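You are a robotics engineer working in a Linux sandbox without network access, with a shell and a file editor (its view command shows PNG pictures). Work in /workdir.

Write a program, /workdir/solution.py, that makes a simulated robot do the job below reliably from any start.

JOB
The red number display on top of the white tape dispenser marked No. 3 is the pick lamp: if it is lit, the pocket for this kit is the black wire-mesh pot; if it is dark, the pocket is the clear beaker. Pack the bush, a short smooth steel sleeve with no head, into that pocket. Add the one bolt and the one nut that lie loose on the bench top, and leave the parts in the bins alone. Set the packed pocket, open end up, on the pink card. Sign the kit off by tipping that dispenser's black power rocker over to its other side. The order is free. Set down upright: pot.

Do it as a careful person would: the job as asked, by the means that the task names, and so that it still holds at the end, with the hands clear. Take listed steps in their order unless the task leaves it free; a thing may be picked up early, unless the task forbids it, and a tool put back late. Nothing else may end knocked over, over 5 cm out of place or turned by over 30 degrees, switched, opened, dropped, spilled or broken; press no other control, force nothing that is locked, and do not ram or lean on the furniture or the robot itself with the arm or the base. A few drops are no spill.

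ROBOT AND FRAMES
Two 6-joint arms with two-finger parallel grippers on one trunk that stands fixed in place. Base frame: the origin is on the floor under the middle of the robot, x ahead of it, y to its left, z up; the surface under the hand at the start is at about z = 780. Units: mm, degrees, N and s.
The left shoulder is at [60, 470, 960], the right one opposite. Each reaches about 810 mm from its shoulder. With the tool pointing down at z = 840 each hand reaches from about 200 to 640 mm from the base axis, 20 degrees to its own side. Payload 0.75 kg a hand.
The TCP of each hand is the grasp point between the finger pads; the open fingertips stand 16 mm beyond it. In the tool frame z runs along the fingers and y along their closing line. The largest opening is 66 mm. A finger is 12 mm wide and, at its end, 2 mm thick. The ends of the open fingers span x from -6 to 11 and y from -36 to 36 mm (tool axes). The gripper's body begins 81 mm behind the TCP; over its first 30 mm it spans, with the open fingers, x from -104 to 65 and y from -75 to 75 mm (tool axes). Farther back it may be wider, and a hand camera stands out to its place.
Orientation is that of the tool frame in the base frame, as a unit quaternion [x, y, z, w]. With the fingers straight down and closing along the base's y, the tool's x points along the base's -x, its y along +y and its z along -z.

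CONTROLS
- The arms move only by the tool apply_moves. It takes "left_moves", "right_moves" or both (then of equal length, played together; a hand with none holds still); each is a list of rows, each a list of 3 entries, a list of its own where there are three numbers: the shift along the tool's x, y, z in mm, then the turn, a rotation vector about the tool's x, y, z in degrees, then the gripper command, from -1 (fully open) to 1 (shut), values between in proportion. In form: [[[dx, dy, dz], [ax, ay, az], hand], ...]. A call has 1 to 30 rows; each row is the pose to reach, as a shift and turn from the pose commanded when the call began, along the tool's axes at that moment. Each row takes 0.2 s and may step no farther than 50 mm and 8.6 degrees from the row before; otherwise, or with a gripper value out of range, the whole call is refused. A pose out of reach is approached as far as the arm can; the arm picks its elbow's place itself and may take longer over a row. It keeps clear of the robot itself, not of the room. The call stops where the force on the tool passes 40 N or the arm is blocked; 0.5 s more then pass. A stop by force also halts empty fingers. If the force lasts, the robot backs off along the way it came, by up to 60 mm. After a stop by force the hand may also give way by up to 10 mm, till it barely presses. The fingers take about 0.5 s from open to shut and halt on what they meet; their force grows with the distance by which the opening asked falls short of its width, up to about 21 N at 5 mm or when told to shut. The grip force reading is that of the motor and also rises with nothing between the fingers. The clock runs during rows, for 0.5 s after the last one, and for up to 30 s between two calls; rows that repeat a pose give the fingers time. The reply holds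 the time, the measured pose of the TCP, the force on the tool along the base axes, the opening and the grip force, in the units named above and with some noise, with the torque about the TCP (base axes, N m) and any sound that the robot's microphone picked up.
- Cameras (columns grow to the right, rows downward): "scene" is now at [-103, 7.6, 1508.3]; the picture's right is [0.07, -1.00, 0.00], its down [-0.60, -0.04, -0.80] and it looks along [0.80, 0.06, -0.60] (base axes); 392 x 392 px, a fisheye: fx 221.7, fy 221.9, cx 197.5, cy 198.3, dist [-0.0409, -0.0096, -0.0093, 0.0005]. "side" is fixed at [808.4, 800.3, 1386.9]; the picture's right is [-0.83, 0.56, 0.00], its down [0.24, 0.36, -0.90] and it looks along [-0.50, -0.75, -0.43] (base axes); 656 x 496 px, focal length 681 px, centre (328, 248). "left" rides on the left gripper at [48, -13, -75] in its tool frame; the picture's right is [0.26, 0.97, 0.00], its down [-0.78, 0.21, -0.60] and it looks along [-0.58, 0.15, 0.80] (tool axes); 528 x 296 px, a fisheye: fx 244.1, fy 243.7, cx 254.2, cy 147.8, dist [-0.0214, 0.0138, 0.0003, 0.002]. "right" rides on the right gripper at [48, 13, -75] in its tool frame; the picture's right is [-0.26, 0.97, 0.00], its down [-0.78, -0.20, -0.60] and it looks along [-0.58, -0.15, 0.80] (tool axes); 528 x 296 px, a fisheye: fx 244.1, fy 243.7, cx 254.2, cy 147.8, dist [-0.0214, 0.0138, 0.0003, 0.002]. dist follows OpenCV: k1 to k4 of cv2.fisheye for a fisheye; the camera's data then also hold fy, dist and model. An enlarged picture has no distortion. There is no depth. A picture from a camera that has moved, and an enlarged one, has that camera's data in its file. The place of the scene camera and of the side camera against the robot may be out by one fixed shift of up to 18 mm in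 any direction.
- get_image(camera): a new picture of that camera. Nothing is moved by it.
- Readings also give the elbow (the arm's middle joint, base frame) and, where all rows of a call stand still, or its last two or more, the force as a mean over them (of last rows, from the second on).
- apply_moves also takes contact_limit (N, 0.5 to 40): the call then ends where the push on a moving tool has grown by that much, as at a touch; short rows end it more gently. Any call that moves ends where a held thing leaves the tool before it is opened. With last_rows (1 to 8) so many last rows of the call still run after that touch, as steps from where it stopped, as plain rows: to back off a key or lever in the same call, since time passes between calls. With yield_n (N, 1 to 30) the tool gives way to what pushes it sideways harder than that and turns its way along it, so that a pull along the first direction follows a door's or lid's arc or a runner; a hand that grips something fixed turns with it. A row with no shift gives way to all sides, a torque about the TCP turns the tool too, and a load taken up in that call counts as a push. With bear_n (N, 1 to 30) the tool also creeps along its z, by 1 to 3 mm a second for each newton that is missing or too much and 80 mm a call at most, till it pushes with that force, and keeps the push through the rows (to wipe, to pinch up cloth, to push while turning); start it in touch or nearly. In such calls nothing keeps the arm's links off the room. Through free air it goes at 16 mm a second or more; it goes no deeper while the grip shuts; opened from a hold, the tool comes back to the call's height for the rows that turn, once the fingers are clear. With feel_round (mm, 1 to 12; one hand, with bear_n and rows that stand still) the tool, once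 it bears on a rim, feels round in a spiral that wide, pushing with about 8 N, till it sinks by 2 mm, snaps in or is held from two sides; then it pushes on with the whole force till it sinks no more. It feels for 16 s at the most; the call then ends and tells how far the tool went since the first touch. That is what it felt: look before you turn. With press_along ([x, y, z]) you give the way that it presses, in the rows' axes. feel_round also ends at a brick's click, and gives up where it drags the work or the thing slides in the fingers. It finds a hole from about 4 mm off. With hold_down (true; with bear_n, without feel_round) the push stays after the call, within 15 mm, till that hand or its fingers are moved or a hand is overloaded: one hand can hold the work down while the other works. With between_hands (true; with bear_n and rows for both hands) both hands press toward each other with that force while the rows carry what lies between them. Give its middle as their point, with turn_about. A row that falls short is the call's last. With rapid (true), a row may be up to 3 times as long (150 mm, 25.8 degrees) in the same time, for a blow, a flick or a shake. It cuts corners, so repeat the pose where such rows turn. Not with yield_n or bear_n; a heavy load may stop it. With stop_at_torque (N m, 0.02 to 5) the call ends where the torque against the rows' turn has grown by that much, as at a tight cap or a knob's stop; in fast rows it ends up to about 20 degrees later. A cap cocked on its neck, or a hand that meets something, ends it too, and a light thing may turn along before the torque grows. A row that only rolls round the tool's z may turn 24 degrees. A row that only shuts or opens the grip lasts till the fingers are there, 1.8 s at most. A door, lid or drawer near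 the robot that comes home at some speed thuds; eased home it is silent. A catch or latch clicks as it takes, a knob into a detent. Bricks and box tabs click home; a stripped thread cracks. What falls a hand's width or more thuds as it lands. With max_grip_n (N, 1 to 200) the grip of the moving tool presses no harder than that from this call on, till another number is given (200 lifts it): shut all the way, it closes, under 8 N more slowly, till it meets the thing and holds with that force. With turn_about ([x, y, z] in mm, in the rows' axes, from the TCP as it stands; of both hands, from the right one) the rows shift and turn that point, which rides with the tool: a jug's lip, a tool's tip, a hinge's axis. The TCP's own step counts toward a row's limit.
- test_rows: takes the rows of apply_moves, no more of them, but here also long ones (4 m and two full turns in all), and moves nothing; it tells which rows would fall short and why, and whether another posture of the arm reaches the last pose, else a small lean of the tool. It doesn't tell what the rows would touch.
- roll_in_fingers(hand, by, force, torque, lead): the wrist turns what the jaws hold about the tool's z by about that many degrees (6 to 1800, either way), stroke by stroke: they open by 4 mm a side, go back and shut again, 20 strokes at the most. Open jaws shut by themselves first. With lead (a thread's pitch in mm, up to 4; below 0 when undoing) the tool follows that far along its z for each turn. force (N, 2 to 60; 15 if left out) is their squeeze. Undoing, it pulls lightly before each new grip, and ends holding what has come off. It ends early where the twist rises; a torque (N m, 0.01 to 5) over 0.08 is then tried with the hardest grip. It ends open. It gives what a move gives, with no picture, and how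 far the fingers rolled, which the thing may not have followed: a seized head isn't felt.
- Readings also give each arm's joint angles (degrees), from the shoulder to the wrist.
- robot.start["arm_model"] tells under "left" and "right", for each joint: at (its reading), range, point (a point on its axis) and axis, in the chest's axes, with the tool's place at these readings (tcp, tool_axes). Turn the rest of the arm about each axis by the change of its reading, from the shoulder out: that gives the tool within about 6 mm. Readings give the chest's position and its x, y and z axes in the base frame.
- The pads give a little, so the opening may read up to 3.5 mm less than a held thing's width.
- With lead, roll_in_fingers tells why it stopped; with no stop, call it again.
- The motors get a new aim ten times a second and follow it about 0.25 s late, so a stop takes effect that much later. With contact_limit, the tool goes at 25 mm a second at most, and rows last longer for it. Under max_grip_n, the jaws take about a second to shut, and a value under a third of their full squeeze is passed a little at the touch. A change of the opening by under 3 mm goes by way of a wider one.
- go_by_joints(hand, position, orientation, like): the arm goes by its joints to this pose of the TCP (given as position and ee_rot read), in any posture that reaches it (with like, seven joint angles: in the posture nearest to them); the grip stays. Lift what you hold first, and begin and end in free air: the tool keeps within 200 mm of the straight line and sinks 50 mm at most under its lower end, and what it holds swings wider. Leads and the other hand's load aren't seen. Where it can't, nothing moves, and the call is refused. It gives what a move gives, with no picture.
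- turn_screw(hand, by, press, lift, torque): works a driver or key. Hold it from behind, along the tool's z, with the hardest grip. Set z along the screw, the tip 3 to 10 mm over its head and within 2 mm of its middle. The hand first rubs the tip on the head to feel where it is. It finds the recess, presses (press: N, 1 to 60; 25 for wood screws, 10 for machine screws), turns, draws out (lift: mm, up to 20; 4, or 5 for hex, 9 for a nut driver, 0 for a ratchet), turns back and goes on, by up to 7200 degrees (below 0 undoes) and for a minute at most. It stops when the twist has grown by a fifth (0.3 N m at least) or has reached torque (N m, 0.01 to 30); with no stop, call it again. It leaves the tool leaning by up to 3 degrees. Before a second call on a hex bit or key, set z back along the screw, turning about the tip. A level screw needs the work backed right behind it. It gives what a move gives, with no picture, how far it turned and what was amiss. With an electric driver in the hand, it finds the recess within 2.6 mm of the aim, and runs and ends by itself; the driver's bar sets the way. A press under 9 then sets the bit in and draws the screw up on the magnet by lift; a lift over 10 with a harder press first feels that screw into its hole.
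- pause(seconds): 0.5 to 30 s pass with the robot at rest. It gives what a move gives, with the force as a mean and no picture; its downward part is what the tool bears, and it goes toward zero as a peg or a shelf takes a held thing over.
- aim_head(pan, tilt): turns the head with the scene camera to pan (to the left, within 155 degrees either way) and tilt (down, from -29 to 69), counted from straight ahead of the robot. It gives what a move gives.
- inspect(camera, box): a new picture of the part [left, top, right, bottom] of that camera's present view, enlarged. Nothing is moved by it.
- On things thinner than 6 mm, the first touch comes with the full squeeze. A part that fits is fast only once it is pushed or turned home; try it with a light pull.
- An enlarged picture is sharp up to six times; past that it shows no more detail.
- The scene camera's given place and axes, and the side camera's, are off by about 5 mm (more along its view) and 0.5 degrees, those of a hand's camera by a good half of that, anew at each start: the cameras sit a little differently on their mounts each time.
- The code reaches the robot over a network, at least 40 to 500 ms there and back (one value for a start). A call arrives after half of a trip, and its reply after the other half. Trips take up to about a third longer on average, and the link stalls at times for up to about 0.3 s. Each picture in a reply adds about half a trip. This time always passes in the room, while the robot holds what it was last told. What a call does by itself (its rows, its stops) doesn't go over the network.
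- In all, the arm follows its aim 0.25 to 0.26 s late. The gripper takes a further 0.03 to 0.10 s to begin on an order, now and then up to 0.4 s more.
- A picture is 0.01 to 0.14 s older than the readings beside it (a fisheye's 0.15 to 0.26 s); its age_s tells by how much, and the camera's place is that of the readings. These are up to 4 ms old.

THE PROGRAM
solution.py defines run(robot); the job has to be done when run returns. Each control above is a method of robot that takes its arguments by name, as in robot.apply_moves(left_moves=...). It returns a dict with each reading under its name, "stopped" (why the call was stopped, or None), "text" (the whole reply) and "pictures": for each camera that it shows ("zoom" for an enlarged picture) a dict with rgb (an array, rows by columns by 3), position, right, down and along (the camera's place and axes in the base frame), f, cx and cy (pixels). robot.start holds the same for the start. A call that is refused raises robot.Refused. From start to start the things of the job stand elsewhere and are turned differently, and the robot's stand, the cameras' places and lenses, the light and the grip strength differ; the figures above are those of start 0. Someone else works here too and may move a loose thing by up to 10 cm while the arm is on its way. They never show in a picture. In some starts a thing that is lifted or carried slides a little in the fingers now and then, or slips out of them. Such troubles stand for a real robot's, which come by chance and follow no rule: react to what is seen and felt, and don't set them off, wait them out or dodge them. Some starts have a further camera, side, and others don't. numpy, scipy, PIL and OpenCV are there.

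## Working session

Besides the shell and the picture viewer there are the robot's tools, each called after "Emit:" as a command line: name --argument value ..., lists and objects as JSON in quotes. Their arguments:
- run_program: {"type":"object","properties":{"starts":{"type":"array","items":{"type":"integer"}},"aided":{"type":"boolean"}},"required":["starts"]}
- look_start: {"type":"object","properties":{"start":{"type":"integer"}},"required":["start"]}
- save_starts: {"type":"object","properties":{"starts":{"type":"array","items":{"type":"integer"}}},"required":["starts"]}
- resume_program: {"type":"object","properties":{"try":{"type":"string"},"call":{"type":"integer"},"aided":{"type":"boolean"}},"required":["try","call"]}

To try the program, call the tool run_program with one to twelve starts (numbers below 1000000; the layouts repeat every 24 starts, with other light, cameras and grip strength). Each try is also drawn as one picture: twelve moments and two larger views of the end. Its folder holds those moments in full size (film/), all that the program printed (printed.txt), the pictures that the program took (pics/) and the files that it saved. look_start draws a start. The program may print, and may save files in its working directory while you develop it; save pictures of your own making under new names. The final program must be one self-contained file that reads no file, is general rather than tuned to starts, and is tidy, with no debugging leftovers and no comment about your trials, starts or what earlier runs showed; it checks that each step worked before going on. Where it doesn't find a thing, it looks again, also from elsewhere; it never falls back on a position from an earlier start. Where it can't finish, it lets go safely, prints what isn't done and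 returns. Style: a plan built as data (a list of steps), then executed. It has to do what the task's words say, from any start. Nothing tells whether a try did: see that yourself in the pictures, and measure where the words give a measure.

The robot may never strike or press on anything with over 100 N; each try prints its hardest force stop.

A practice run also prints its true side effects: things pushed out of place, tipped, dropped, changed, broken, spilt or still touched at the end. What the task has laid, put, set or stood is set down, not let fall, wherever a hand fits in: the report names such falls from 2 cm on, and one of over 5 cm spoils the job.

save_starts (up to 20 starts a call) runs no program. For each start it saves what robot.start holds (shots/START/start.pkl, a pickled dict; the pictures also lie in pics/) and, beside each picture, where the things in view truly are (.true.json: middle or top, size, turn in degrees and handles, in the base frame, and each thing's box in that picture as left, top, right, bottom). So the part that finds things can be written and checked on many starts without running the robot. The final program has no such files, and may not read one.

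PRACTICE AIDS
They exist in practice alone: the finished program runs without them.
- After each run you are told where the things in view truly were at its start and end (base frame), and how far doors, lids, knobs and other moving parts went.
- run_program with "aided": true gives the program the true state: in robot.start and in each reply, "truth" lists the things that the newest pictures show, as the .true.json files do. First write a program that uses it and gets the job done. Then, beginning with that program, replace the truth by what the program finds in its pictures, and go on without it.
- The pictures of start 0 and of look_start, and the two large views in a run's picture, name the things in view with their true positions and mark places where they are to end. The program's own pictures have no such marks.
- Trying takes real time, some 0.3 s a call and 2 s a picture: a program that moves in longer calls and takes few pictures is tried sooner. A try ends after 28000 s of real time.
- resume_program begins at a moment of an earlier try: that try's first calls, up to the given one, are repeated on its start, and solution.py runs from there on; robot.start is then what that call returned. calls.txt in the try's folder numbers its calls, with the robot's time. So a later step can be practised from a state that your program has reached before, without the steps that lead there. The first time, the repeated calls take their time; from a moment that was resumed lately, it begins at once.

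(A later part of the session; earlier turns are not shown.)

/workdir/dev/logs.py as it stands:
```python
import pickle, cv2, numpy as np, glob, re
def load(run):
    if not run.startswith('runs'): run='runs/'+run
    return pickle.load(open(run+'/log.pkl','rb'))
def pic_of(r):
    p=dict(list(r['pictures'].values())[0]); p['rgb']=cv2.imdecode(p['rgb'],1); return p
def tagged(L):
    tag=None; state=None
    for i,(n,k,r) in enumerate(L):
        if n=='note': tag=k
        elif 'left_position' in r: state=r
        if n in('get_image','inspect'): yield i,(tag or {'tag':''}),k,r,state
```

```bash
cd /workdir; ls runs | tail -12; cat dev/moves.py; grep -n "" runs/018_start56/trace.txt | sed -n 1,200p | cut -c1-200 | awk 'NR>60 && NR<130'
```

```text
016_start49
016_start50
016_start54
017_start49
017_start50
017_start54
017_start72
018_start53
018_start56
018_start57
018_start58
018_start72
import sys; sys.path.insert(0,'dev')
from logs import *
from scipy.spatial.transform import Rotation as R
np.set_printoptions(precision=1,suppress=True,linewidth=200)
L=load(sys.argv[1])
for i in range(int(sys.argv[2]),min(len(L),int(sys.argv[3]))):
    n,k,r=L[i]
    if n=='note': print(i,'--',k['tag']); continue
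    if n in('apply_moves','go_by_joints'):
        s=k.get('hand') or ('left' if 'left_moves' in k else 'right')
        A=R.from_quat(r[s+'_ee_rot']).as_matrix(); tip=r[s+'_position']+A@[3,0,16]
        print(i,s[0],len(k.get(s+'_moves',[])),k.get('contact_limit',''),tip,'F',np.array(r[s+'_ft_force']),'o',r[s+'_opening'],(r['stopped'] or '')[:70].replace('the force on the tool',''),r.get('heard',''))
61:[257] right hand: pack the nut
62:   [262] mouth_seen [[440.8, -91.8], 0.0, 0.46]
63:   [263] cup_from_hand [440.8, -91.8]
64:   [267] mouth_seen [[437.6, -91.8], 0.0, 0.37]
65:   [268] cup_from_hand [437.6, -91.8]
66:[278] right hand: check the nut
67:   [283] mouth_seen [[442.8, -92.2], 0.0, 0.35]
68:   [284] cup_from_hand [442.8, -92.2]
69:   [287] steel_inside 1303.68
70:[288] right hand: carry the pot
71:   [294] mouth_seen [[441.6, -92.6], 0.0, 0.37]
72:   [295] cup_from_hand [441.6, -92.6]
73:   [299] mouth_seen [[440.0, -95.0], 0.0, 0.35]
74:   [300] cup_from_hand [440.0, -95.0]
75:   [319] stands_near [[356.0, 4.0], [[213.0, -124.0], 0.0, 0.0]]
76:[320] left hand: carry the pot
77:   [325] mouth_seen [[342.6, 4.0], 0.0, 0.48]
78:   [326] cup_from_hand [342.6, 4.0]
79:   [330] mouth_seen [[340.2, 2.4], 0.0, 0.43]
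80:   [331] cup_from_hand [340.2, 2.4]
81:[339] setback: the left arm was stopped: stopped in row 8 (left hand): the held thing left the tool; the commanded pose is now the measured one
82:   [351] survey [292.0, 694.0, [714.0, 233.0], True, {'card': [[374.0, 172.0], 76.0, 1.01], 'pot': [[350.0, 46.0], 0.0, 0.38], 'beaker': [[466.0, -329.0], 0.0, 0.33]}]
83:[352] left hand: carry the pot
84:   [357] mouth_seen [[338.8, 45.2], 0.0, 0.46]
85:   [358] cup_from_hand [338.8, 45.2]
86:   [362] mouth_seen [[336.4, 43.6], 0.0, 0.44]
87:   [363] cup_from_hand [336.4, 43.6]
88:   [373] carried_seen [[352.0, 169.0], 0.0, 0.2]
89:   [374] way_to_card [24.0, -1.0]
90:[383] setback: the left hand did not meet the bench where it should
91:   [396] survey [290.0, 693.0, [713.0, 233.0], True, {'card': [[378.0, 170.0], 76.0, 1.02], 'beaker': [[465.0, -329.0], 0.0, 0.3]}]
92:[397] right hand: seek the pot
93:   [401] things_from_hand {'card': [[378.0, 170.0], 76.0, 1.02], 'beaker': [[461.0, -338.7], 0.0, 0.33]}
94:[402] right hand: seek the pot
95:   [406] things_from_hand {'card': [[378.0, 170.0], 76.0, 1.02], 'beaker': [[465.0, -329.0], 0.0, 0.3]}
96:[407] right hand: seek the pot
97:   [411] things_from_hand {'card': [[378.0, 170.0], 76.0, 1.02], 'beaker': [[465.0, -329.0], 0.0, 0.3]}
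98:[412] left hand: seek the pot
99:   [417] things_from_hand {'card': [[378.0, 170.0], 76.0, 1.02], 'beaker': [[465.0, -329.0], 0.0, 0.3], 'bush': [[567.7, -95.0], -46.25, 0.35]}
100:[418] left hand: seek the pot
101:   [422] things_from_hand {'card': [[368.0, 170.0], 76.0, 0.48], 'beaker': [[465.0, -329.0], 0.0, 0.3]}
102:[423] left hand: seek the pot
103:   [427] things_from_hand {'card': [[378.0, 170.0], 76.0, 1.02], 'beaker': [[465.0, -329.0], 0.0, 0.3]}
104:[428] left hand: seek the pot
105:   [432] things_from_hand {'card': [[378.0, 170.0], 76.0, 1.02], 'beaker': [[465.0, -329.0], 0.0, 0.3]}
106:[433] left hand: seek the pot
107:   [437] things_from_hand {'card': [[378.0, 170.0], 76.0, 1.02], 'beaker': [[465.0, -329.0], 0.0, 0.3]}
108:[438] left hand: seek the pot
109:   [442] things_from_hand {'card': [[378.0, 170.0], 76.0, 1.02], 'beaker': [[465.0, -329.0], 0.0, 0.3]}
110:[443] left hand: seek the pot
111:   [447] things_from_hand {'card': [[378.0, 170.0], 76.0, 1.02], 'beaker': [[465.0, -329.0], 0.0, 0.3]}
112:[448] right hand: seek the pot
113:   [453] things_from_hand {'card': [[378.0, 170.0], 76.0, 1.02], 'beaker': [[465.0, -329.0], 0.0, 0.3]}
114:[454] right hand: seek the pot
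115:   [458] things_from_hand {'card': [[378.0, 170.0], 76.0, 1.02], 'beaker': [[465.0, -329.0], 0.0, 0.3]}
116:[459] right hand: seek the pot
117:   [463] things_from_hand {'card': [[378.0, 170.0], 76.0, 1.02], 'beaker': [[465.0, -329.0], 0.0, 0.3]}
118:[464] right hand: seek the pot
119:   [468] things_from_hand {'card': [[378.0, 170.0], 76.0, 1.02], 'beaker': [[465.0, -329.0], 0.0, 0.3], 'nut': [[326.7, -345.0], -4.32, 0.42]}
120:[469] right hand: seek the pot
121:   [473] things_from_hand {'card': [[378.0, 170.0], 76.0, 1.02], 'beaker': [[462.5, -336.0], 0.0, 0.32]}
122:[474] right hand: seek the pot
123:   [478] things_from_hand {'card': [[378.0, 170.0], 76.0, 1.02], 'beaker': [[465.0, -329.0], 0.0, 0.3]}
124:[479] right hand: seek the pot
125:   [483] things_from_hand {'card': [[378.0, 170.0], 76.0, 1.02], 'beaker': [[465.0, -329.0], 0.0, 0.3]}
126:[484] right hand: seek the pot
127:   [488] things_from_hand {'card': [[378.0, 170.0], 76.0, 1.02], 'beaker': [[465.0, -329.0], 0.0, 0.3]}
128:[489] right hand: seek the pot
129:   [493] things_from_hand {'card': [[378.0, 170.0], 76.0, 1.02], 'beaker': [[465.0, -329.0], 0.0, 0.3], 'nut': [[695.6, -509.0], -19.46, 0.36]}
```

```bash
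cd /workdir; python3 dev/moves.py 018_start56 288 396 | cut -c1-170; cat dev/showlog.py; cat dev/build.sh
```

```text
289 r 3  [447.7 -97.4 926.1] F [-9.5 -7.4 -1.6] o 25.8  
290 r 30  [ 432.  -108.2  922.9] F [17.8 16.6  2. ] o 25.8  
291 r 12  [ 427.2 -110.1  922.2] F [17.1 15.8  0.5] o 25.8  
292 -- cup_from_hand
296 r 6  [ 414.8 -120.8  890.7] F [16.4 15.6 -0.2] o 25.8  
297 -- cup_from_hand
301 r 6  [ 413.  -122.2  878.9] F [5.1 3.6 4. ] o 25.8  
302 r 6  [ 414.  -122.6  867.1] F [1.9 1.3 4.6] o 25.8  
303 r 6  [ 412.3 -122.8  850.2] F [2.1 2.3 4.4] o 25.8  
304 r 3  [ 411.5 -122.7  850. ] F [-5.1 -5.2  4. ] o 3.1  
305 r 7  [ 410.7 -123.1  877.3] F [  0.6   1.9 -10.5] o 3.1  
306 r 7  [367.1 -74.6 877.1] F [-10.4 -15.3  -2.7] o 3.1  
307 r 7  [321.6 -25.4 877.8] F [-10.5 -18.2  -3.6] o 3.1  
308 r 5  [320.5 -26.  862.7] F [1.4 2.5 4. ] o 3.1  
309 r 8  [320.9 -24.9 849.2] F [ 4.   5.2 13.7] o 3.1  
310 r 8  [320.9 -24.9 849.3] F [1.6 0.4 8.5] o 3.1  
311 r 3  [320.6 -25.1 849.4] F [-0.9 -1.7 -1.9] o 3.1  
312 r 3  [320.4 -25.4 849.6] F [-2.3 -4.2 -2.6] o 25.9  
313 r 6  [320.2 -25.5 885.6] F [-0.2  0.9 -7.9] o 25.9  
314 r 4  [320.4 -25.2 924.9] F [ 0.1  0.7 -7.5] o 25.9  
315 r 30  [ 299.6 -455.  1129.8] F [ 2.1  0.8 -7.9] o 25.9  
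316 r 5  [ 300.  -470.4 1134.9] F [-8.2  0.8 -9.5] o 25.9  
317 -- stands_near
321 l 3  [ 297.1  471.4 1137.5] F [-3.1 -1.8 -3.4] o 26.2  
322 l 24  [334.2  50.8 924.3] F [-12.3  19.5  -4.7] o 26.2  
323 -- cup_from_hand
327 l 6  [322.8  36.1 890.2] F [ 2.8 -2.3  5.5] o 26.2  
328 -- cup_from_hand
332 l 6  [321.2  34.9 877.8] F [ 3.5 -5.1  6.2] o 26.2  
333 l 6  [322.3  35.  866.9] F [ 2.6 -4.2  6.4] o 26.2  
334 l 6  [318.9  33.9 853.9] F [ 1.2 -0.9  5.6] o 26.2  
335 l 3  [319.   33.2 853.6] F [  8.2 -12.9  10.9] o 2.8  
336 l 7  [319.2  32.1 885.7] F [ -1.6   2.4 -10.6] o 2.2  
337 l 8  [326.9 107.3 881.3] F [ 0.3 -1.3  1.6] o 0.0 stopped in row 8 (left hand): the held thing left the tool; the comman 
338 l 6  [326.9 107.  919.2] F [  0.1   1.6 -10. ] o 0.0  
340 l 22  [ 300.2  470.6 1134.1] F [ -9.   -1.9 -10. ] o 0.0  
341 -- survey
353 l 3  [ 301.   471.  1135.3] F [-0.4 -1.  -1.3] o 26.2  
354 l 23  [327.5  78.  921.8] F [-9.  13.4 -2.4] o 26.2  
355 -- cup_from_hand
359 l 6  [317.4  75.9 888.4] F [ 2.7 -1.5  4.1] o 26.2  
360 -- cup_from_hand
364 l 5  [317.3  76.6 876. ] F [ 3.3 -3.1  5.3] o 26.2  
365 l 5  [315.9  75.3 864.8] F [ 3.  -1.8  5.9] o 26.2  
366 l 5  [316.7  76.3 853.3] F [ 2.4 -3.7  6.4] o 26.2  
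367 l 3  [316.6  75.9 853. ] F [ 2.1 -5.5  9. ] o 2.2  
368 l 7  [316.6  76.5 882.8] F [  0.7   0.6 -11.5] o 2.2  
369 l 7  [324.8 138.3 876.4] F [ 12.8 -16.7  -5.5] o 2.1  
370 l 7  [333.6 197.1 878.6] F [ 13.2 -13.5  -2.6] o 1.9  
371 -- way_to_card
375 l 5  [356.2 194.9 881.6] F [-13.6  10.8  -1.9] o 1.9  
376 l 5  [358.7 192.6 876.8] F [ 2.9 -2.8 24.6] o 1.9  
377 l 8  [357.3 193.6 876.8] F [-0.5 -0.3 12.2] o 1.9  
378 l 8  [357.1 193.9 876.8] F [-0.8  0.5  8.9] o 1.9  
379 l 8  [357.2 193.8 876.8] F [-2.   1.5  9.2] o 1.9  
380 l 8  [357.2 193.7 876.8] F [-2.3  2.3  6.8] o 1.9  
381 l 8  [357.3 193.7 876.8] F [-3.   1.2  6.5] o 1.9  
382 l 8  [357.3 193.7 876.7] F [ 0.5 -1.7  8.8] o 1.9  
384 l 5  [358.4 193.5 924.9] F [ -1.2   0.1 -12. ] o 2.0  
385 l 19  [ 298.4  470.6 1133.8] F [  1.   -0.8 -11. ] o 2.0  
386 -- survey
import sys,re; sys.path.insert(0,'dev')
from logs import *; from mont import mont
ims=[];lb=[]
for run in sys.argv[1].split(','):
  for i,t,k,r,s in tagged(load(run)):
    name=f"{i} {t['tag']} {k['camera'][0]}"
    if re.search(sys.argv[2],name): ims.append(pic_of(r)['rgb'][...,::-1]); lb.append(name)
cv2.imwrite(sys.argv[5] if len(sys.argv)>5 else 'view/a.png',mont(ims,int(sys.argv[3]),float(sys.argv[4]),lb))
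#!/bin/sh
# usage: build.sh stub|dev|final
cd /workdir
case $1 in
stub) cat src/10_head.py src/15_things.py src/20_picture.py src/40_arm.py src/50_plan.py dev/stub.py src/60_job.py dev/shim.py > solution.py;;
dev) cat src/[0-9]*.py dev/shim.py > solution.py;;
final) cat src/[0-9]*.py > solution.py;;
esac
python3 -c "import solution" && wc -l solution.py
```

```bash
cd /workdir; python3 dev/showlog.py 018_start56 '^(34[2-9]|35[0-9]|36[0-9]|37[0-9]|38[0-9]) ' 4 0.55 ; ls runs/018_start56 runs/018_start56/film; cat dev/shim.py
```

```text
runs/018_start56:
calls.txt
film
film.png
log.pkl
pics
printed.txt
solution.py
trace.txt

runs/018_start56/film:
00_0s.png
01_41s.png
02_84s.png
03_119s.png
04_160s.png
05_225s.png
06_285s.png
07_399s.png
08_515s.png
09_629s.png
10_706s.png
11_776s.png


# ---- development shim: logs every call
import pickle as _pk, builtins as _bi, functools as _ft
_LOG=[]
class _Logged:
    def __init__(s,robot): s._r=robot; s.Refused=robot.Refused; s.start=robot.start; s._add('start',{},robot.start)
    def _add(s,name,k,r):
        r=dict(r); r['pictures']={c:{**p,'rgb':cv2.imencode('.png',p['rgb'])[1]} for c,p in r.get('pictures',{}).items() if name in('start','get_image','inspect')}
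        _LOG.append((name,k,r))
    def __getattr__(s,name):
        def call(**k):
            r=getattr(s._r,name)(**k); s._add(name,k,r); return r
        return call
def note(tag,**k): _LOG.append(('note',{'tag':tag,**k},{}))
_TXT=[]
def _plain(v):
    if isinstance(v,Arm): return v.side
    if hasattr(v,'name'): return v.name
    if isinstance(v,Picture): return 'pic'
    if isinstance(v,dict): return {_plain(a):_plain(b) for a,b in v.items()}
    if isinstance(v,(tuple,list)): return [_plain(x) for x in v]
    if isinstance(v,np.ndarray): return np.round(v,1).tolist()
    if isinstance(v,(float,np.floating)): return round(float(v),2)
    return v
def print(*a):
    t=' '.join(map(str,a)); _TXT.append(f'[{len(_LOG)}] {t}'); _LOG.append(('print',{'text':t},{}))
    if 'hand:' not in t: _bi.print(f'[{len(_LOG)}]',t)
def _wrap(f,name,tag):
    def g(*a,**k):
        if tag:
            arm=next((x for x in a if isinstance(x,Arm)),None)
            note(name,args=_plain(a[1:]),**({'pose':arm.pose,'opening':arm.opening} if arm else {}))
        r=f(*a,**k); _TXT.append(f'   [{len(_LOG)}] {name} {_plain(r)}'); _LOG.append(('result',{'name':name,'value':_plain(r)},{})); return r
    return g
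for _n in 'calibrate survey things_from_hand part_from_hand cup_from_hand steel_inside rocker_from_hand way_to_card stands_near'.split():
    setattr(Eyes,_n,_wrap(getattr(Eyes,_n),_n,True))
for _n in 'mount_error mouth_seen rocker_seen carried_seen'.split(): globals()[_n]=_wrap(globals()[_n],_n,False)
_run=run
def run(robot):
    try: _run(_Logged(robot))
    finally: _pk.dump(_LOG,open('log.pkl','wb')); open('trace.txt','w').write('\n'.join(_TXT)+'\n')
```

View /workdir/view/a.png

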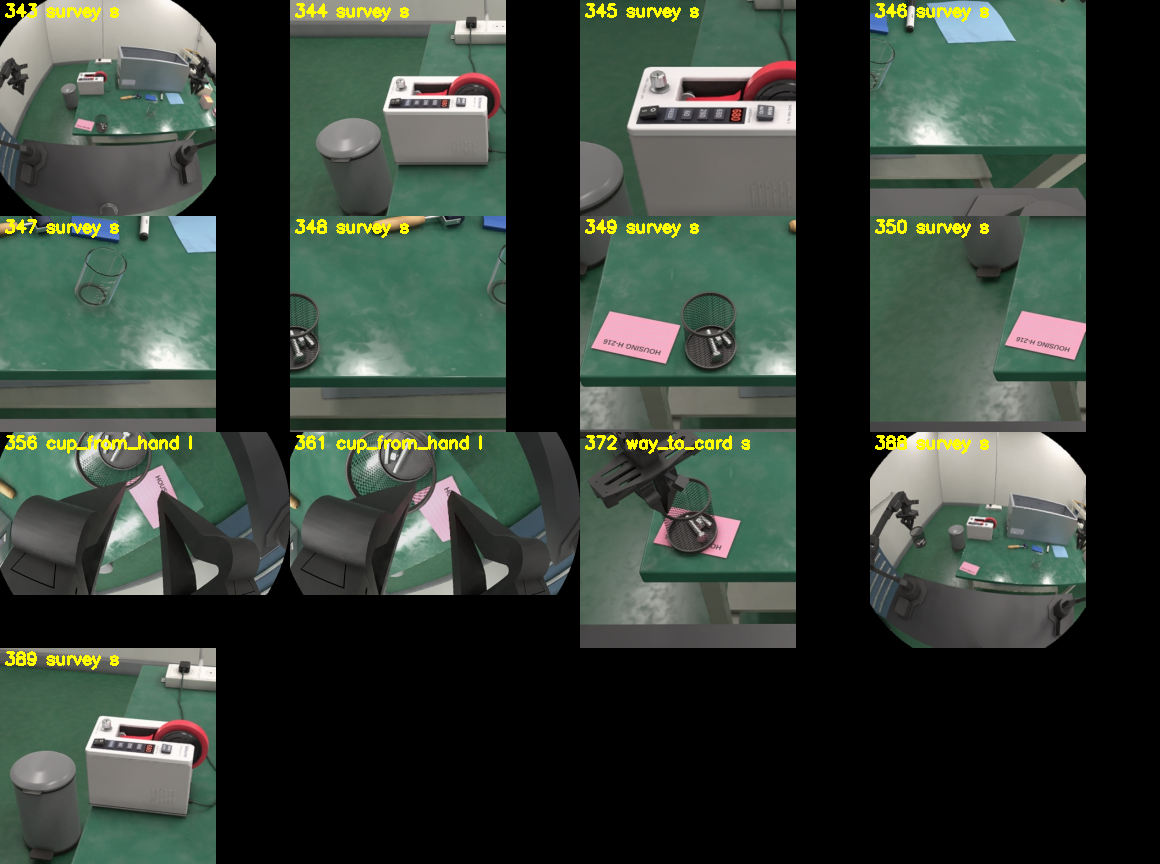

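```bash
cd /workdir; python3 dev/showlog.py 018_start56 '^(372) ' 1 2.2 ; cat runs/018_start56/printed.txt | tail -20 | cut -c1-250; for r in 018_start53 018_start57 018_start58 018_start72 017_start54 017_start49 017_start50; do echo $r; grep -A14 "carry the pot" runs/$r/trace.txt | grep -E "carry|carried|way_to|stands|setback" ; done
```

```text
[133] setback: the right arm was stopped: stopped in row 6 (right hand): the held thing left the tool; the commanded pose is now the measured one
[340] setback: the left arm was stopped: stopped in row 8 (left hand): the held thing left the tool; the commanded pose is now the measured one
[384] setback: the left hand did not meet the bench where it should
[725] not done: setting the pot on the card, tipping the rocker
018_start53
[27] left hand: carry the pot
   [49] carried_seen [[363.0, 5.0], 0.0, 0.21]
   [50] way_to_card [5.0, -1.0]
   [62] stands_near [[371.0, 3.0], [[368.0, 4.0], 160.0, 0.47]]
018_start57
[208] right hand: carry the pot
   [230] carried_seen [[450.0, 28.0], 0.0, 0.15]
   [231] way_to_card [14.0, -8.0]
   [244] stands_near [[460.0, 11.0], [[464.0, 18.0], 128.0, 0.49]]
018_start58
[184] left hand: carry the pot
   [207] carried_seen [[290.0, 159.0], 0.0, 0.27]
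   [208] way_to_card [20.0, -3.0]
   [219] stands_near [[328.0, 160.0], [[308.0, 158.0], 36.0, 0.53]]
018_start72
[209] right hand: carry the pot
   [231] carried_seen [[407.0, -85.0], 0.0, 0.24]
   [232] way_to_card [11.0, 13.0]
   [245] stands_near [[421.0, -71.0], [[418.0, -74.0], 100.0, 0.51]]
017_start54
[27] left hand: carry the pot
   [48] carried_seen [[310.0, 248.0], 0.0, 0.2]
   [49] way_to_card [2.0, 0.0]
   [61] stands_near [[309.0, 248.0], [[314.0, 248.0], 36.0, 0.47]]
017_start49
[27] left hand: carry the pot
[33] setback: the pot is not where it was seen
[46] left hand: carry the pot
   [77] stands_near [[345.0, -8.0], [[203.0, -148.0], 0.0, 0.0]]
[323] left hand: carry the pot
   [345] carried_seen [[322.0, 191.0], 0.0, 0.25]
   [346] way_to_card [16.0, -3.0]
   [358] stands_near [[338.0, 188.0], [[338.0, 188.0], 112.0, 0.52]]
017_start50
[183] right hand: carry the pot
   [205] carried_seen [[438.0, -38.0], 0.0, 0.23]
   [206] way_to_card [6.0, 2.0]
   [219] stands_near [[451.0, -37.0], [[444.0, -34.0], 96.0, 0.52]]
```

View /workdir/view/a.png

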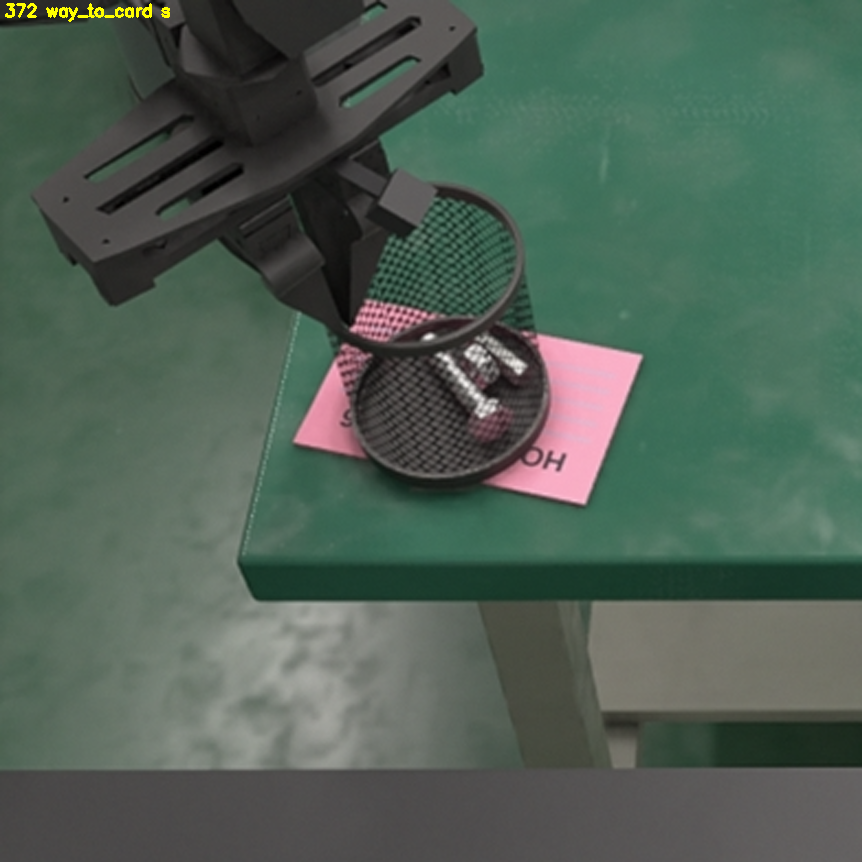

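```bash
cd /workdir; python3 dev/moves.py 018_start53 40 62 | cut -c1-150; echo; python3 dev/moves.py 018_start58 198 219 | cut -c1-150; echo; python3 dev/moves.py 018_start57 222 243 | cut -c1-150; grep -E "survey" runs/018_start53/trace.txt | cut -c1-260
```

```text
40 l 6  [458.2  44.5 878.6] F [-3.7  4.6  4.2] o 26.1  
41 l 6  [457.5  42.6 869. ] F [ 4.  -4.1  5.6] o 26.1  
42 l 6  [455.6  44.1 852.2] F [ 1.3 -1.3  6.1] o 26.1  
43 l 3  [454.7  44.  850.3] F [-2.3  3.1  5.2] o 3.9  
44 l 7  [454.8  43.5 879.3] F [ 0.5  0.7 -9.8] o 3.8  
45 l 7  [389.5  48.3 878.4] F [ 9.1 -8.9 -5.3] o 3.8  
46 l 7  [325.9  50.8 876.4] F [ 14.8 -21.4  -1.7] o 3.8  
47 -- way_to_card
51 l 3  [331.8  49.7 883.2] F [-11.8  18.4  -4.1] o 3.8  
52 l 6  [330.5  50.3 861.8] F [ 1.8 -4.2  5.7] o 3.8  
53 l 8  [331.4  49.9 855.7] F [-7.5 12.   3.8] o 3.8  
54 l 8  [331.5  49.9 855.7] F [-4.1  7.8  7.6] o 3.8  
55 l 3  [330.7  49.3 856.9] F [-9.8 13.4 -4.2] o 3.8  
56 l 3  [331.1  49.4 857. ] F [-0.1  0.8  0.3] o 25.9  
57 l 6  [332.1  48.1 894. ] F [ 0.   0.3 -8. ] o 25.9  
58 l 4  [332.   48.8 926.4] F [-1.1  1.4 -9.6] o 25.9  
59 l 24  [ 301.9  468.9 1135.7] F [ -5.2  -1.7 -11.3] o 25.9  
60 -- stands_near

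198 l 6  [283.3  -6.1 878.1] F [ 0.6 -0.5  6.1] o 25.9  
199 l 6  [284.1  -6.6 868.6] F [ 0.7 -4.5  6.3] o 25.9  
200 l 6  [283.5  -6.1 854.4] F [0.2 3.4 4.3] o 25.9  
201 l 3  [283.5  -6.6 854.2] F [ 3.8 -6.2  8.6] o 3.8  
202 l 7  [283.2  -7.1 883.3] F [ -0.9   0.1 -11.3] o 3.8  
203 l 9  [276.2  84.7 877.2] F [ 10.5 -19.2  -4.9] o 3.5  
204 l 9  [273.1 174.9 878. ] F [ 10.3 -14.2  -5.3] o 3.5  
205 -- way_to_card
209 l 5  [291.1 171.5 879.9] F [-9.8 11.2 -0.1] o 3.5  
210 l 5  [292.1 167.6 870. ] F [ 0.3 -3.  14.1] o 3.3  
211 l 8  [292.1 167.7 870. ] F [ 1.2 -2.7 10.7] o 3.3  
212 l 3  [292.1 167.8 870.1] F [ 0.7 -2.3 -1.1] o 3.3  
213 l 3  [292.1 168.7 870.3] F [-2.4  1.3 -4.9] o 26.1  
214 l 6  [291.4 170.1 904.7] F [ 0.2 -0.9 -9.5] o 26.1  
215 l 3  [292.1 170.5 924. ] F [ -0.3  -0.2 -10.4] o 26.1  
216 l 20  [ 298.6  469.  1134. ] F [-6.  -2.1 -7. ] o 26.1  
217 -- stands_near

222 r 6  [ 418.3 -181.   867.3] F [1.4 2.3 6.1] o 25.9  
223 r 6  [ 418.8 -181.8  854.5] F [2.8 0.9 5.2] o 25.9  
224 r 3  [ 418.7 -181.9  854.2] F [4.  3.  8.2] o 3.2  
225 r 7  [ 419.1 -180.4  883.5] F [  1.3   0.6 -10.1] o 3.2  
226 r 9  [415.7 -93.7 878.1] F [-14.1 -16.7  -3.3] o 3.2  
227 r 8  [408.3 -11.6 877.9] F [-13.6 -19.6  -2.9] o 3.2  
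228 -- way_to_card
232 r 4  [418.6 -22.9 875.9] F [16.8 23.1 -2. ] o 3.2  
233 r 5  [419.2 -22.2 865.8] F [2.4 3.5 3.3] o 3.2  
234 r 8  [420.1 -20.7 854.4] F [-1.8 -2.7  7.8] o 3.6  
235 r 8  [420.  -20.7 854.4] F [-1.5 -2.2  7.5] o 3.6  
236 r 3  [418.7 -21.7 854.5] F [-10.1 -13.7  -3.9] o 3.3  
237 r 3  [419.2 -21.1 854.7] F [-0.5  0.5  0.8] o 26.1  
238 r 6  [419.3 -20.5 897.6] F [-2.  -3.4 -7.7] o 26.1  
239 r 4  [418.7 -20.8 926. ] F [14.2 19.1  2.3] o 26.1  
240 r 30  [ 299.  -471.2 1137.3] F [ 0.1  1.3 -7.9] o 26.1  
241 r 4  [ 298.7 -471.6 1138.2] F [ 0.6  1.6 -7.3] o 26.1  
242 -- stands_near
   [26] survey [296.0, 699.0, [719.0, 268.0], True, {'card': [[368.0, 4.0], 160.0, 1.0], 'pot': [[502.0, 3.0], 0.0, 0.38], 'beaker': [[508.0, -399.0], 0.0, 0.32], 'nut': [[446.0, -320.0], 10.81, 0.61], 'bolt': [[326.0, -146.3], 22.76, 0.51], 'bush': [[417.0, -
   [270] survey [298.0, 702.0, [722.0, 269.0], False, {'card': [[348.0, -16.0], 152.0, 0.52], 'pot': [[338.0, -20.0], 0.0, 0.42], 'beaker': [[509.0, -398.0], 0.0, 0.31]}]
```

```bash
cd /workdir; python3 dev/showlog.py 018_start53,018_start58,018_start57 'way_to_card|stands_near' 3 1.0; sed -n '/def carried_seen/,/^def steel_seen/p' src/30_parts.py; sed -n '/def cup_seen/,/^def card_seen/p' src/30_parts.py
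```

```text
def carried_seen(picture, cup, near, lift):
    """Where the foot of a cup is that hangs this far over the bench."""
    foot = cup.foot._replace(height=cup.foot.height + lift)
    view, scores = ring_scores(picture, foot, near, 35.0, 1.0, (1.0,))
    disc = np.float32(np.linalg.norm(grid(52.0, 1.0), axis=-1) < foot.radii[-1])
    return view.peak(scores * Matcher(view.greyness()).scores(contrast(disc, 8)).clip(0.0))


def steel_seen(picture, cup, mouth):
def cup_seen(picture, cup, near, reach):
    """Where the cup's foot is, seen from afar."""
    (view, foot), (_, rim) = (ring_scores(picture, ring, near, reach, 1.0, (1.0,)) for ring in (cup.foot, cup.rim))
    return view.peak(np.sqrt(foot * cv2.dilate(rim, np.ones((9, 9)))))


def mouth_seen(picture, cup, near, reach):
    """Where the cup's mouth is, seen from close by."""
    (view, rim), (_, foot) = (ring_scores(picture, ring, near, reach, 0.8, SCALES) for ring in (cup.rim, cup.foot))
    return view.peak(np.sqrt(rim * cv2.dilate(foot, np.ones((31, 31)))))


def card_seen(picture, near, reach):
```

View /workdir/view/a.png

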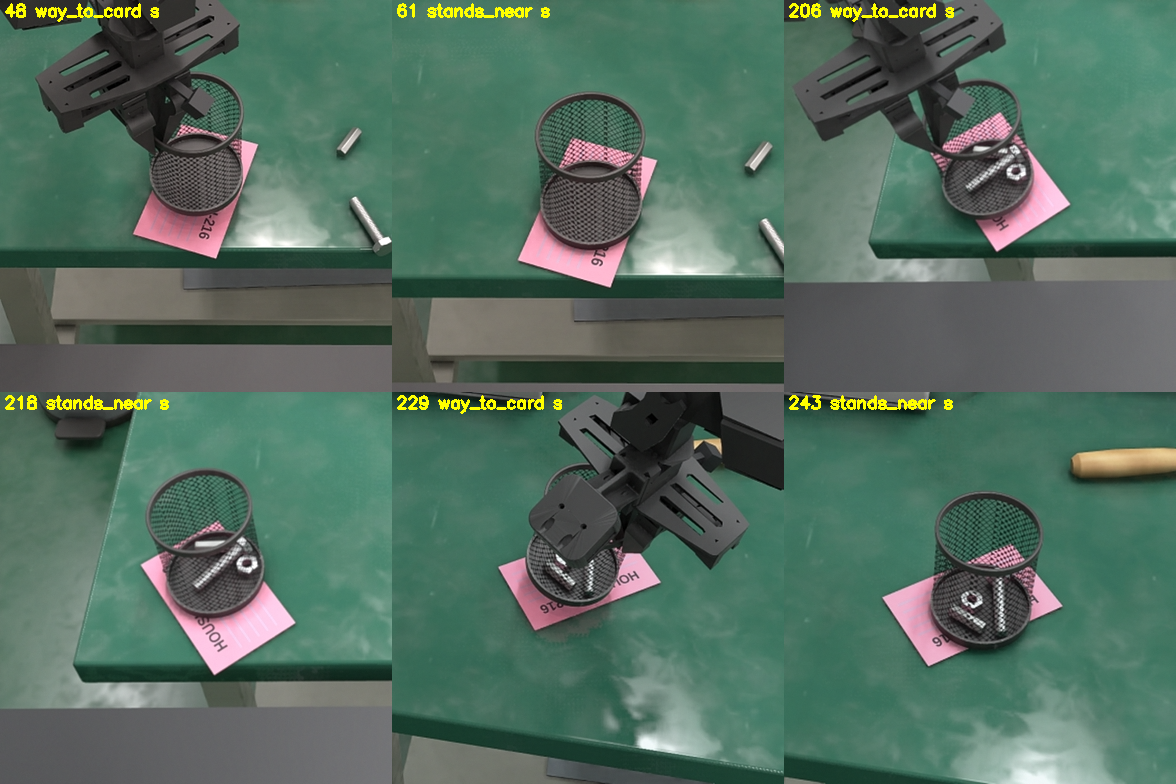

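```bash
cd /workdir; sed -n '12,200p' runs/018_start53/trace.txt | grep -v mouth_seen | cut -c1-110 | head -52; cat runs/018_start53/printed.txt
```

```text
   [39] cup_from_hand [481.2, 16.6]
   [49] carried_seen [[363.0, 5.0], 0.0, 0.21]
   [50] way_to_card [5.0, -1.0]
   [62] stands_near [[371.0, 3.0], [[368.0, 4.0], 160.0, 0.47]]
[63] right hand: take the bolt
   [68] part_from_hand [[309.2, -137.6], 19.31, 0.44]
   [72] part_from_hand [[310.2, -141.6], 19.31, 0.45]
   [80] part_from_hand [[313.8, -141.3], 19.31, 0.5]
[84] right hand: pack the bolt
   [90] cup_from_hand [349.6, 7.2]
   [95] cup_from_hand [348.8, 4.0]
[105] right hand: check the bolt
   [111] cup_from_hand [338.1, 3.2]
   [114] steel_inside 826.88
[115] right hand: take the nut
   [120] part_from_hand [[425.0, -303.7], 6.49, 0.81]
   [124] part_from_hand [[428.0, -308.7], 6.49, 0.54]
   [132] part_from_hand [[430.4, -309.5], 15.14, 0.37]
[136] right hand: pack the nut
   [142] cup_from_hand [336.0, -1.6]
   [147] cup_from_hand [339.2, -2.4]
[157] right hand: check the nut
   [163] cup_from_hand [330.5, -3.0]
   [166] steel_inside 1255.68
[167] right hand: take the bush
   [172] part_from_hand [[395.0, -129.0], -37.5, 0.64]
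   [176] part_from_hand [[400.0, -133.0], -37.5, 0.64]
   [184] part_from_hand [[402.0, -133.0], -37.5, 0.4]
[188] right hand: pack the bush
   [194] cup_from_hand [328.0, -5.6]
   [199] cup_from_hand [329.6, -8.8]
[209] right hand: check the bush
   [215] cup_from_hand [314.4, -15.1]
   [218] steel_inside 1495.68
[219] left hand: tip the rocker
   [227] rocker_seen [[694.5, 283.1, 947.1], 0.74]
   [228] rocker_from_hand [[694.5, 283.1, 947.1], 0.74]
   [234] rocker_seen [[698.2, 281.7, 941.9], 0.65]
   [235] rocker_from_hand [[698.2, 281.7, 941.9], 0.65]
   [239] rocker_seen [[701.4, 279.9, 937.3], 0.27]
   [240] rocker_from_hand [[701.4, 279.9, 937.3], 0.27]
   [244] rocker_seen [[698.9, 280.6, 941.9], 0.7]
   [245] rocker_from_hand [[698.9, 280.6, 941.9], 0.7]
   [249] rocker_seen [[699.6, 283.4, 941.9], 0.08]
   [250] rocker_from_hand [[699.6, 283.4, 941.9], 0.08]
   [270] survey [298.0, 702.0, [722.0, 269.0], False, {'card': [[348.0, -16.0], 152.0, 0.52], 'pot': [[338.0, 
[271] the kit is packed and signed off
[272] the kit is packed and signed off
```

```bash
cd /workdir; python3 dev/moves.py 018_start53 84 114 | cut -c1-150; python3 dev/moves.py 018_start53 188 218 | cut -c1-150; python3 dev/showlog.py 018_start53 '^(89|94|110|193|198|214) ' 2 1.1
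```

```text
85 r 4  [ 315.2 -141.4  922.9] F [ -2.1  -1.  -11.1] o 8.4  
86 r 14  [364.6   2.5 922.4] F [ -8.6 -13.9  -1.1] o 8.4  
87 -- cup_from_hand
91 r 6  [349.4   8.8 893. ] F [2.9 4.1 5.9] o 8.4  
92 -- cup_from_hand
96 r 3  [348.5   3.6 889.5] F [14.2 23.5  0. ] o 8.4  
97 r 6  [350.1   3.8 879.8] F [0.9 0.3 4.5] o 8.4  
98 r 7  [348.8   2.3 861.6] F [-1.  -3.3  4.1] o 8.4  
99 r 5  [348.9   2.7 851.8] F [4.3 4.9 4.9] o 8.4  
100 r 6  [348.2   2.4 834.5] F [ -7.2 -10.3   4. ] o 8.4  
101 r 3  [348.3   3.  834.3] F [-1.9 -2.6  4.2] o 14.6  
102 r 5  [347.6   4.  858. ] F [-1.5 -1.6 -9.4] o 14.7  
103 r 3  [347.7   4.3 859.1] F [ 2.4  3.2 -7.4] o 0.0  
104 r 5  [350.9   4.8 892.7] F [-2.8 -3.7 -8.6] o 0.0  
106 r 4  [350.1   3.6 923.7] F [ 0.  -1.8 -9. ] o 0.0  
107 r 24  [358.4  -1.7 924. ] F [-6.4 -7.5  0.2] o 0.0  
108 -- cup_from_hand
112 -- steel_inside
189 r 4  [ 402.2 -133.3  922. ] F [ -0.5  -2.1 -10.5] o 8.4  
190 r 25  [367.7   2.3 924.5] F [-10.8 -17.7  -3.2] o 8.4  
191 -- cup_from_hand
195 r 8  [329.3  -5.3 890.1] F [12.  20.1 -1. ] o 8.4  
196 -- cup_from_hand
200 r 3  [329.3  -9.5 890. ] F [10.4 17.4 -4.3] o 8.4  
201 r 6  [330.5 -10.  873.5] F [1.2 3.8 7.1] o 8.4  
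202 r 5  [328.8  -8.6 867.4] F [2.9 3.3 6.3] o 8.4  
203 r 7  [330.3  -7.9 852.7] F [2.7 3.7 5.3] o 8.4  
204 r 6  [331.2  -9.3 840.6] F [2.8 3.9 7.5] o 8.4  
205 r 3  [330.7 -10.5 837.5] F [-4.9 -6.4  3.3] o 14.1  
206 r 5  [327.4  -8.  857.1] F [ 2.3  1.5 -7.9] o 14.2  
207 r 3  [327.   -7.6 857.8] F [ 2.9  3.9 -6.3] o 0.0  
208 r 5  [331.2 -10.3 890.7] F [ 3.5  6.6 -4.8] o 0.0  
210 r 4  [332.1  -8.8 928.6] F [-2.1 -2.3 -8.5] o 0.0  
211 r 24  [336.3 -14.6 929.4] F [-14.6 -18.7  -5.4] o 0.0  
212 -- cup_from_hand
216 -- steel_insideTraceback (most recent call last):
  File "/workdir/dev/showlog.py", line 8, in <module>
    cv2.imwrite(sys.argv[5] if len(sys.argv)>5 else 'view/a.png',mont(ims,int(sys.argv[3]),float(sys.argv[4]),lb))
                                                                 ~~~~^^^^^^^^^^^^^^^^^^^^^^^^^^^^^^^^^^^^^^^^^^^^
  File "/workdir/dev/mont.py", line 4, in mont
    h=max(i.shape[0] for i in ims); w=max(i.shape[1] for i in ims)
ValueError: max() iterable argument is empty
```

View /workdir/view/a.png

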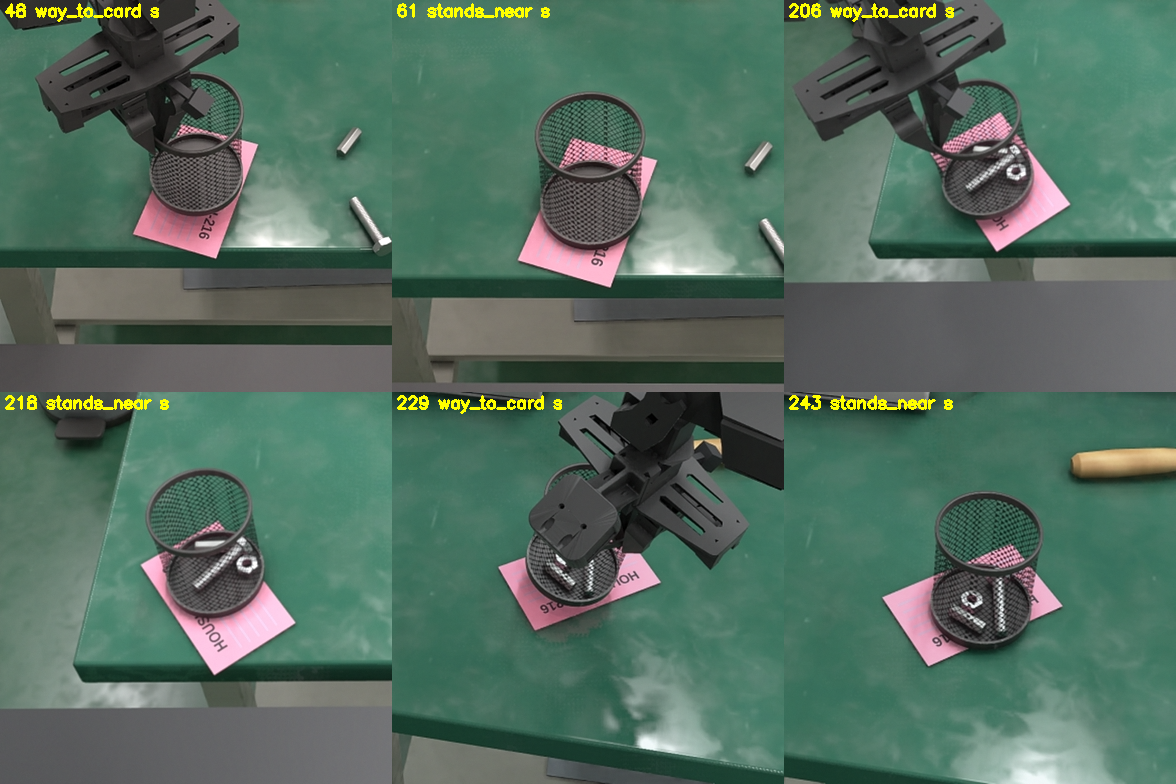

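```bash
cd /workdir; python3 dev/showlog.py 018_start53 '^(88|93|109|192|197|213) ' 2 1.1; ls runs/018_start53/film
```

```text
00_0s.png
01_17s.png
02_47s.png
03_74s.png
04_98s.png
05_119s.png
06_148s.png
07_176s.png
08_209s.png
09_265s.png
10_312s.png
11_352s.png
```

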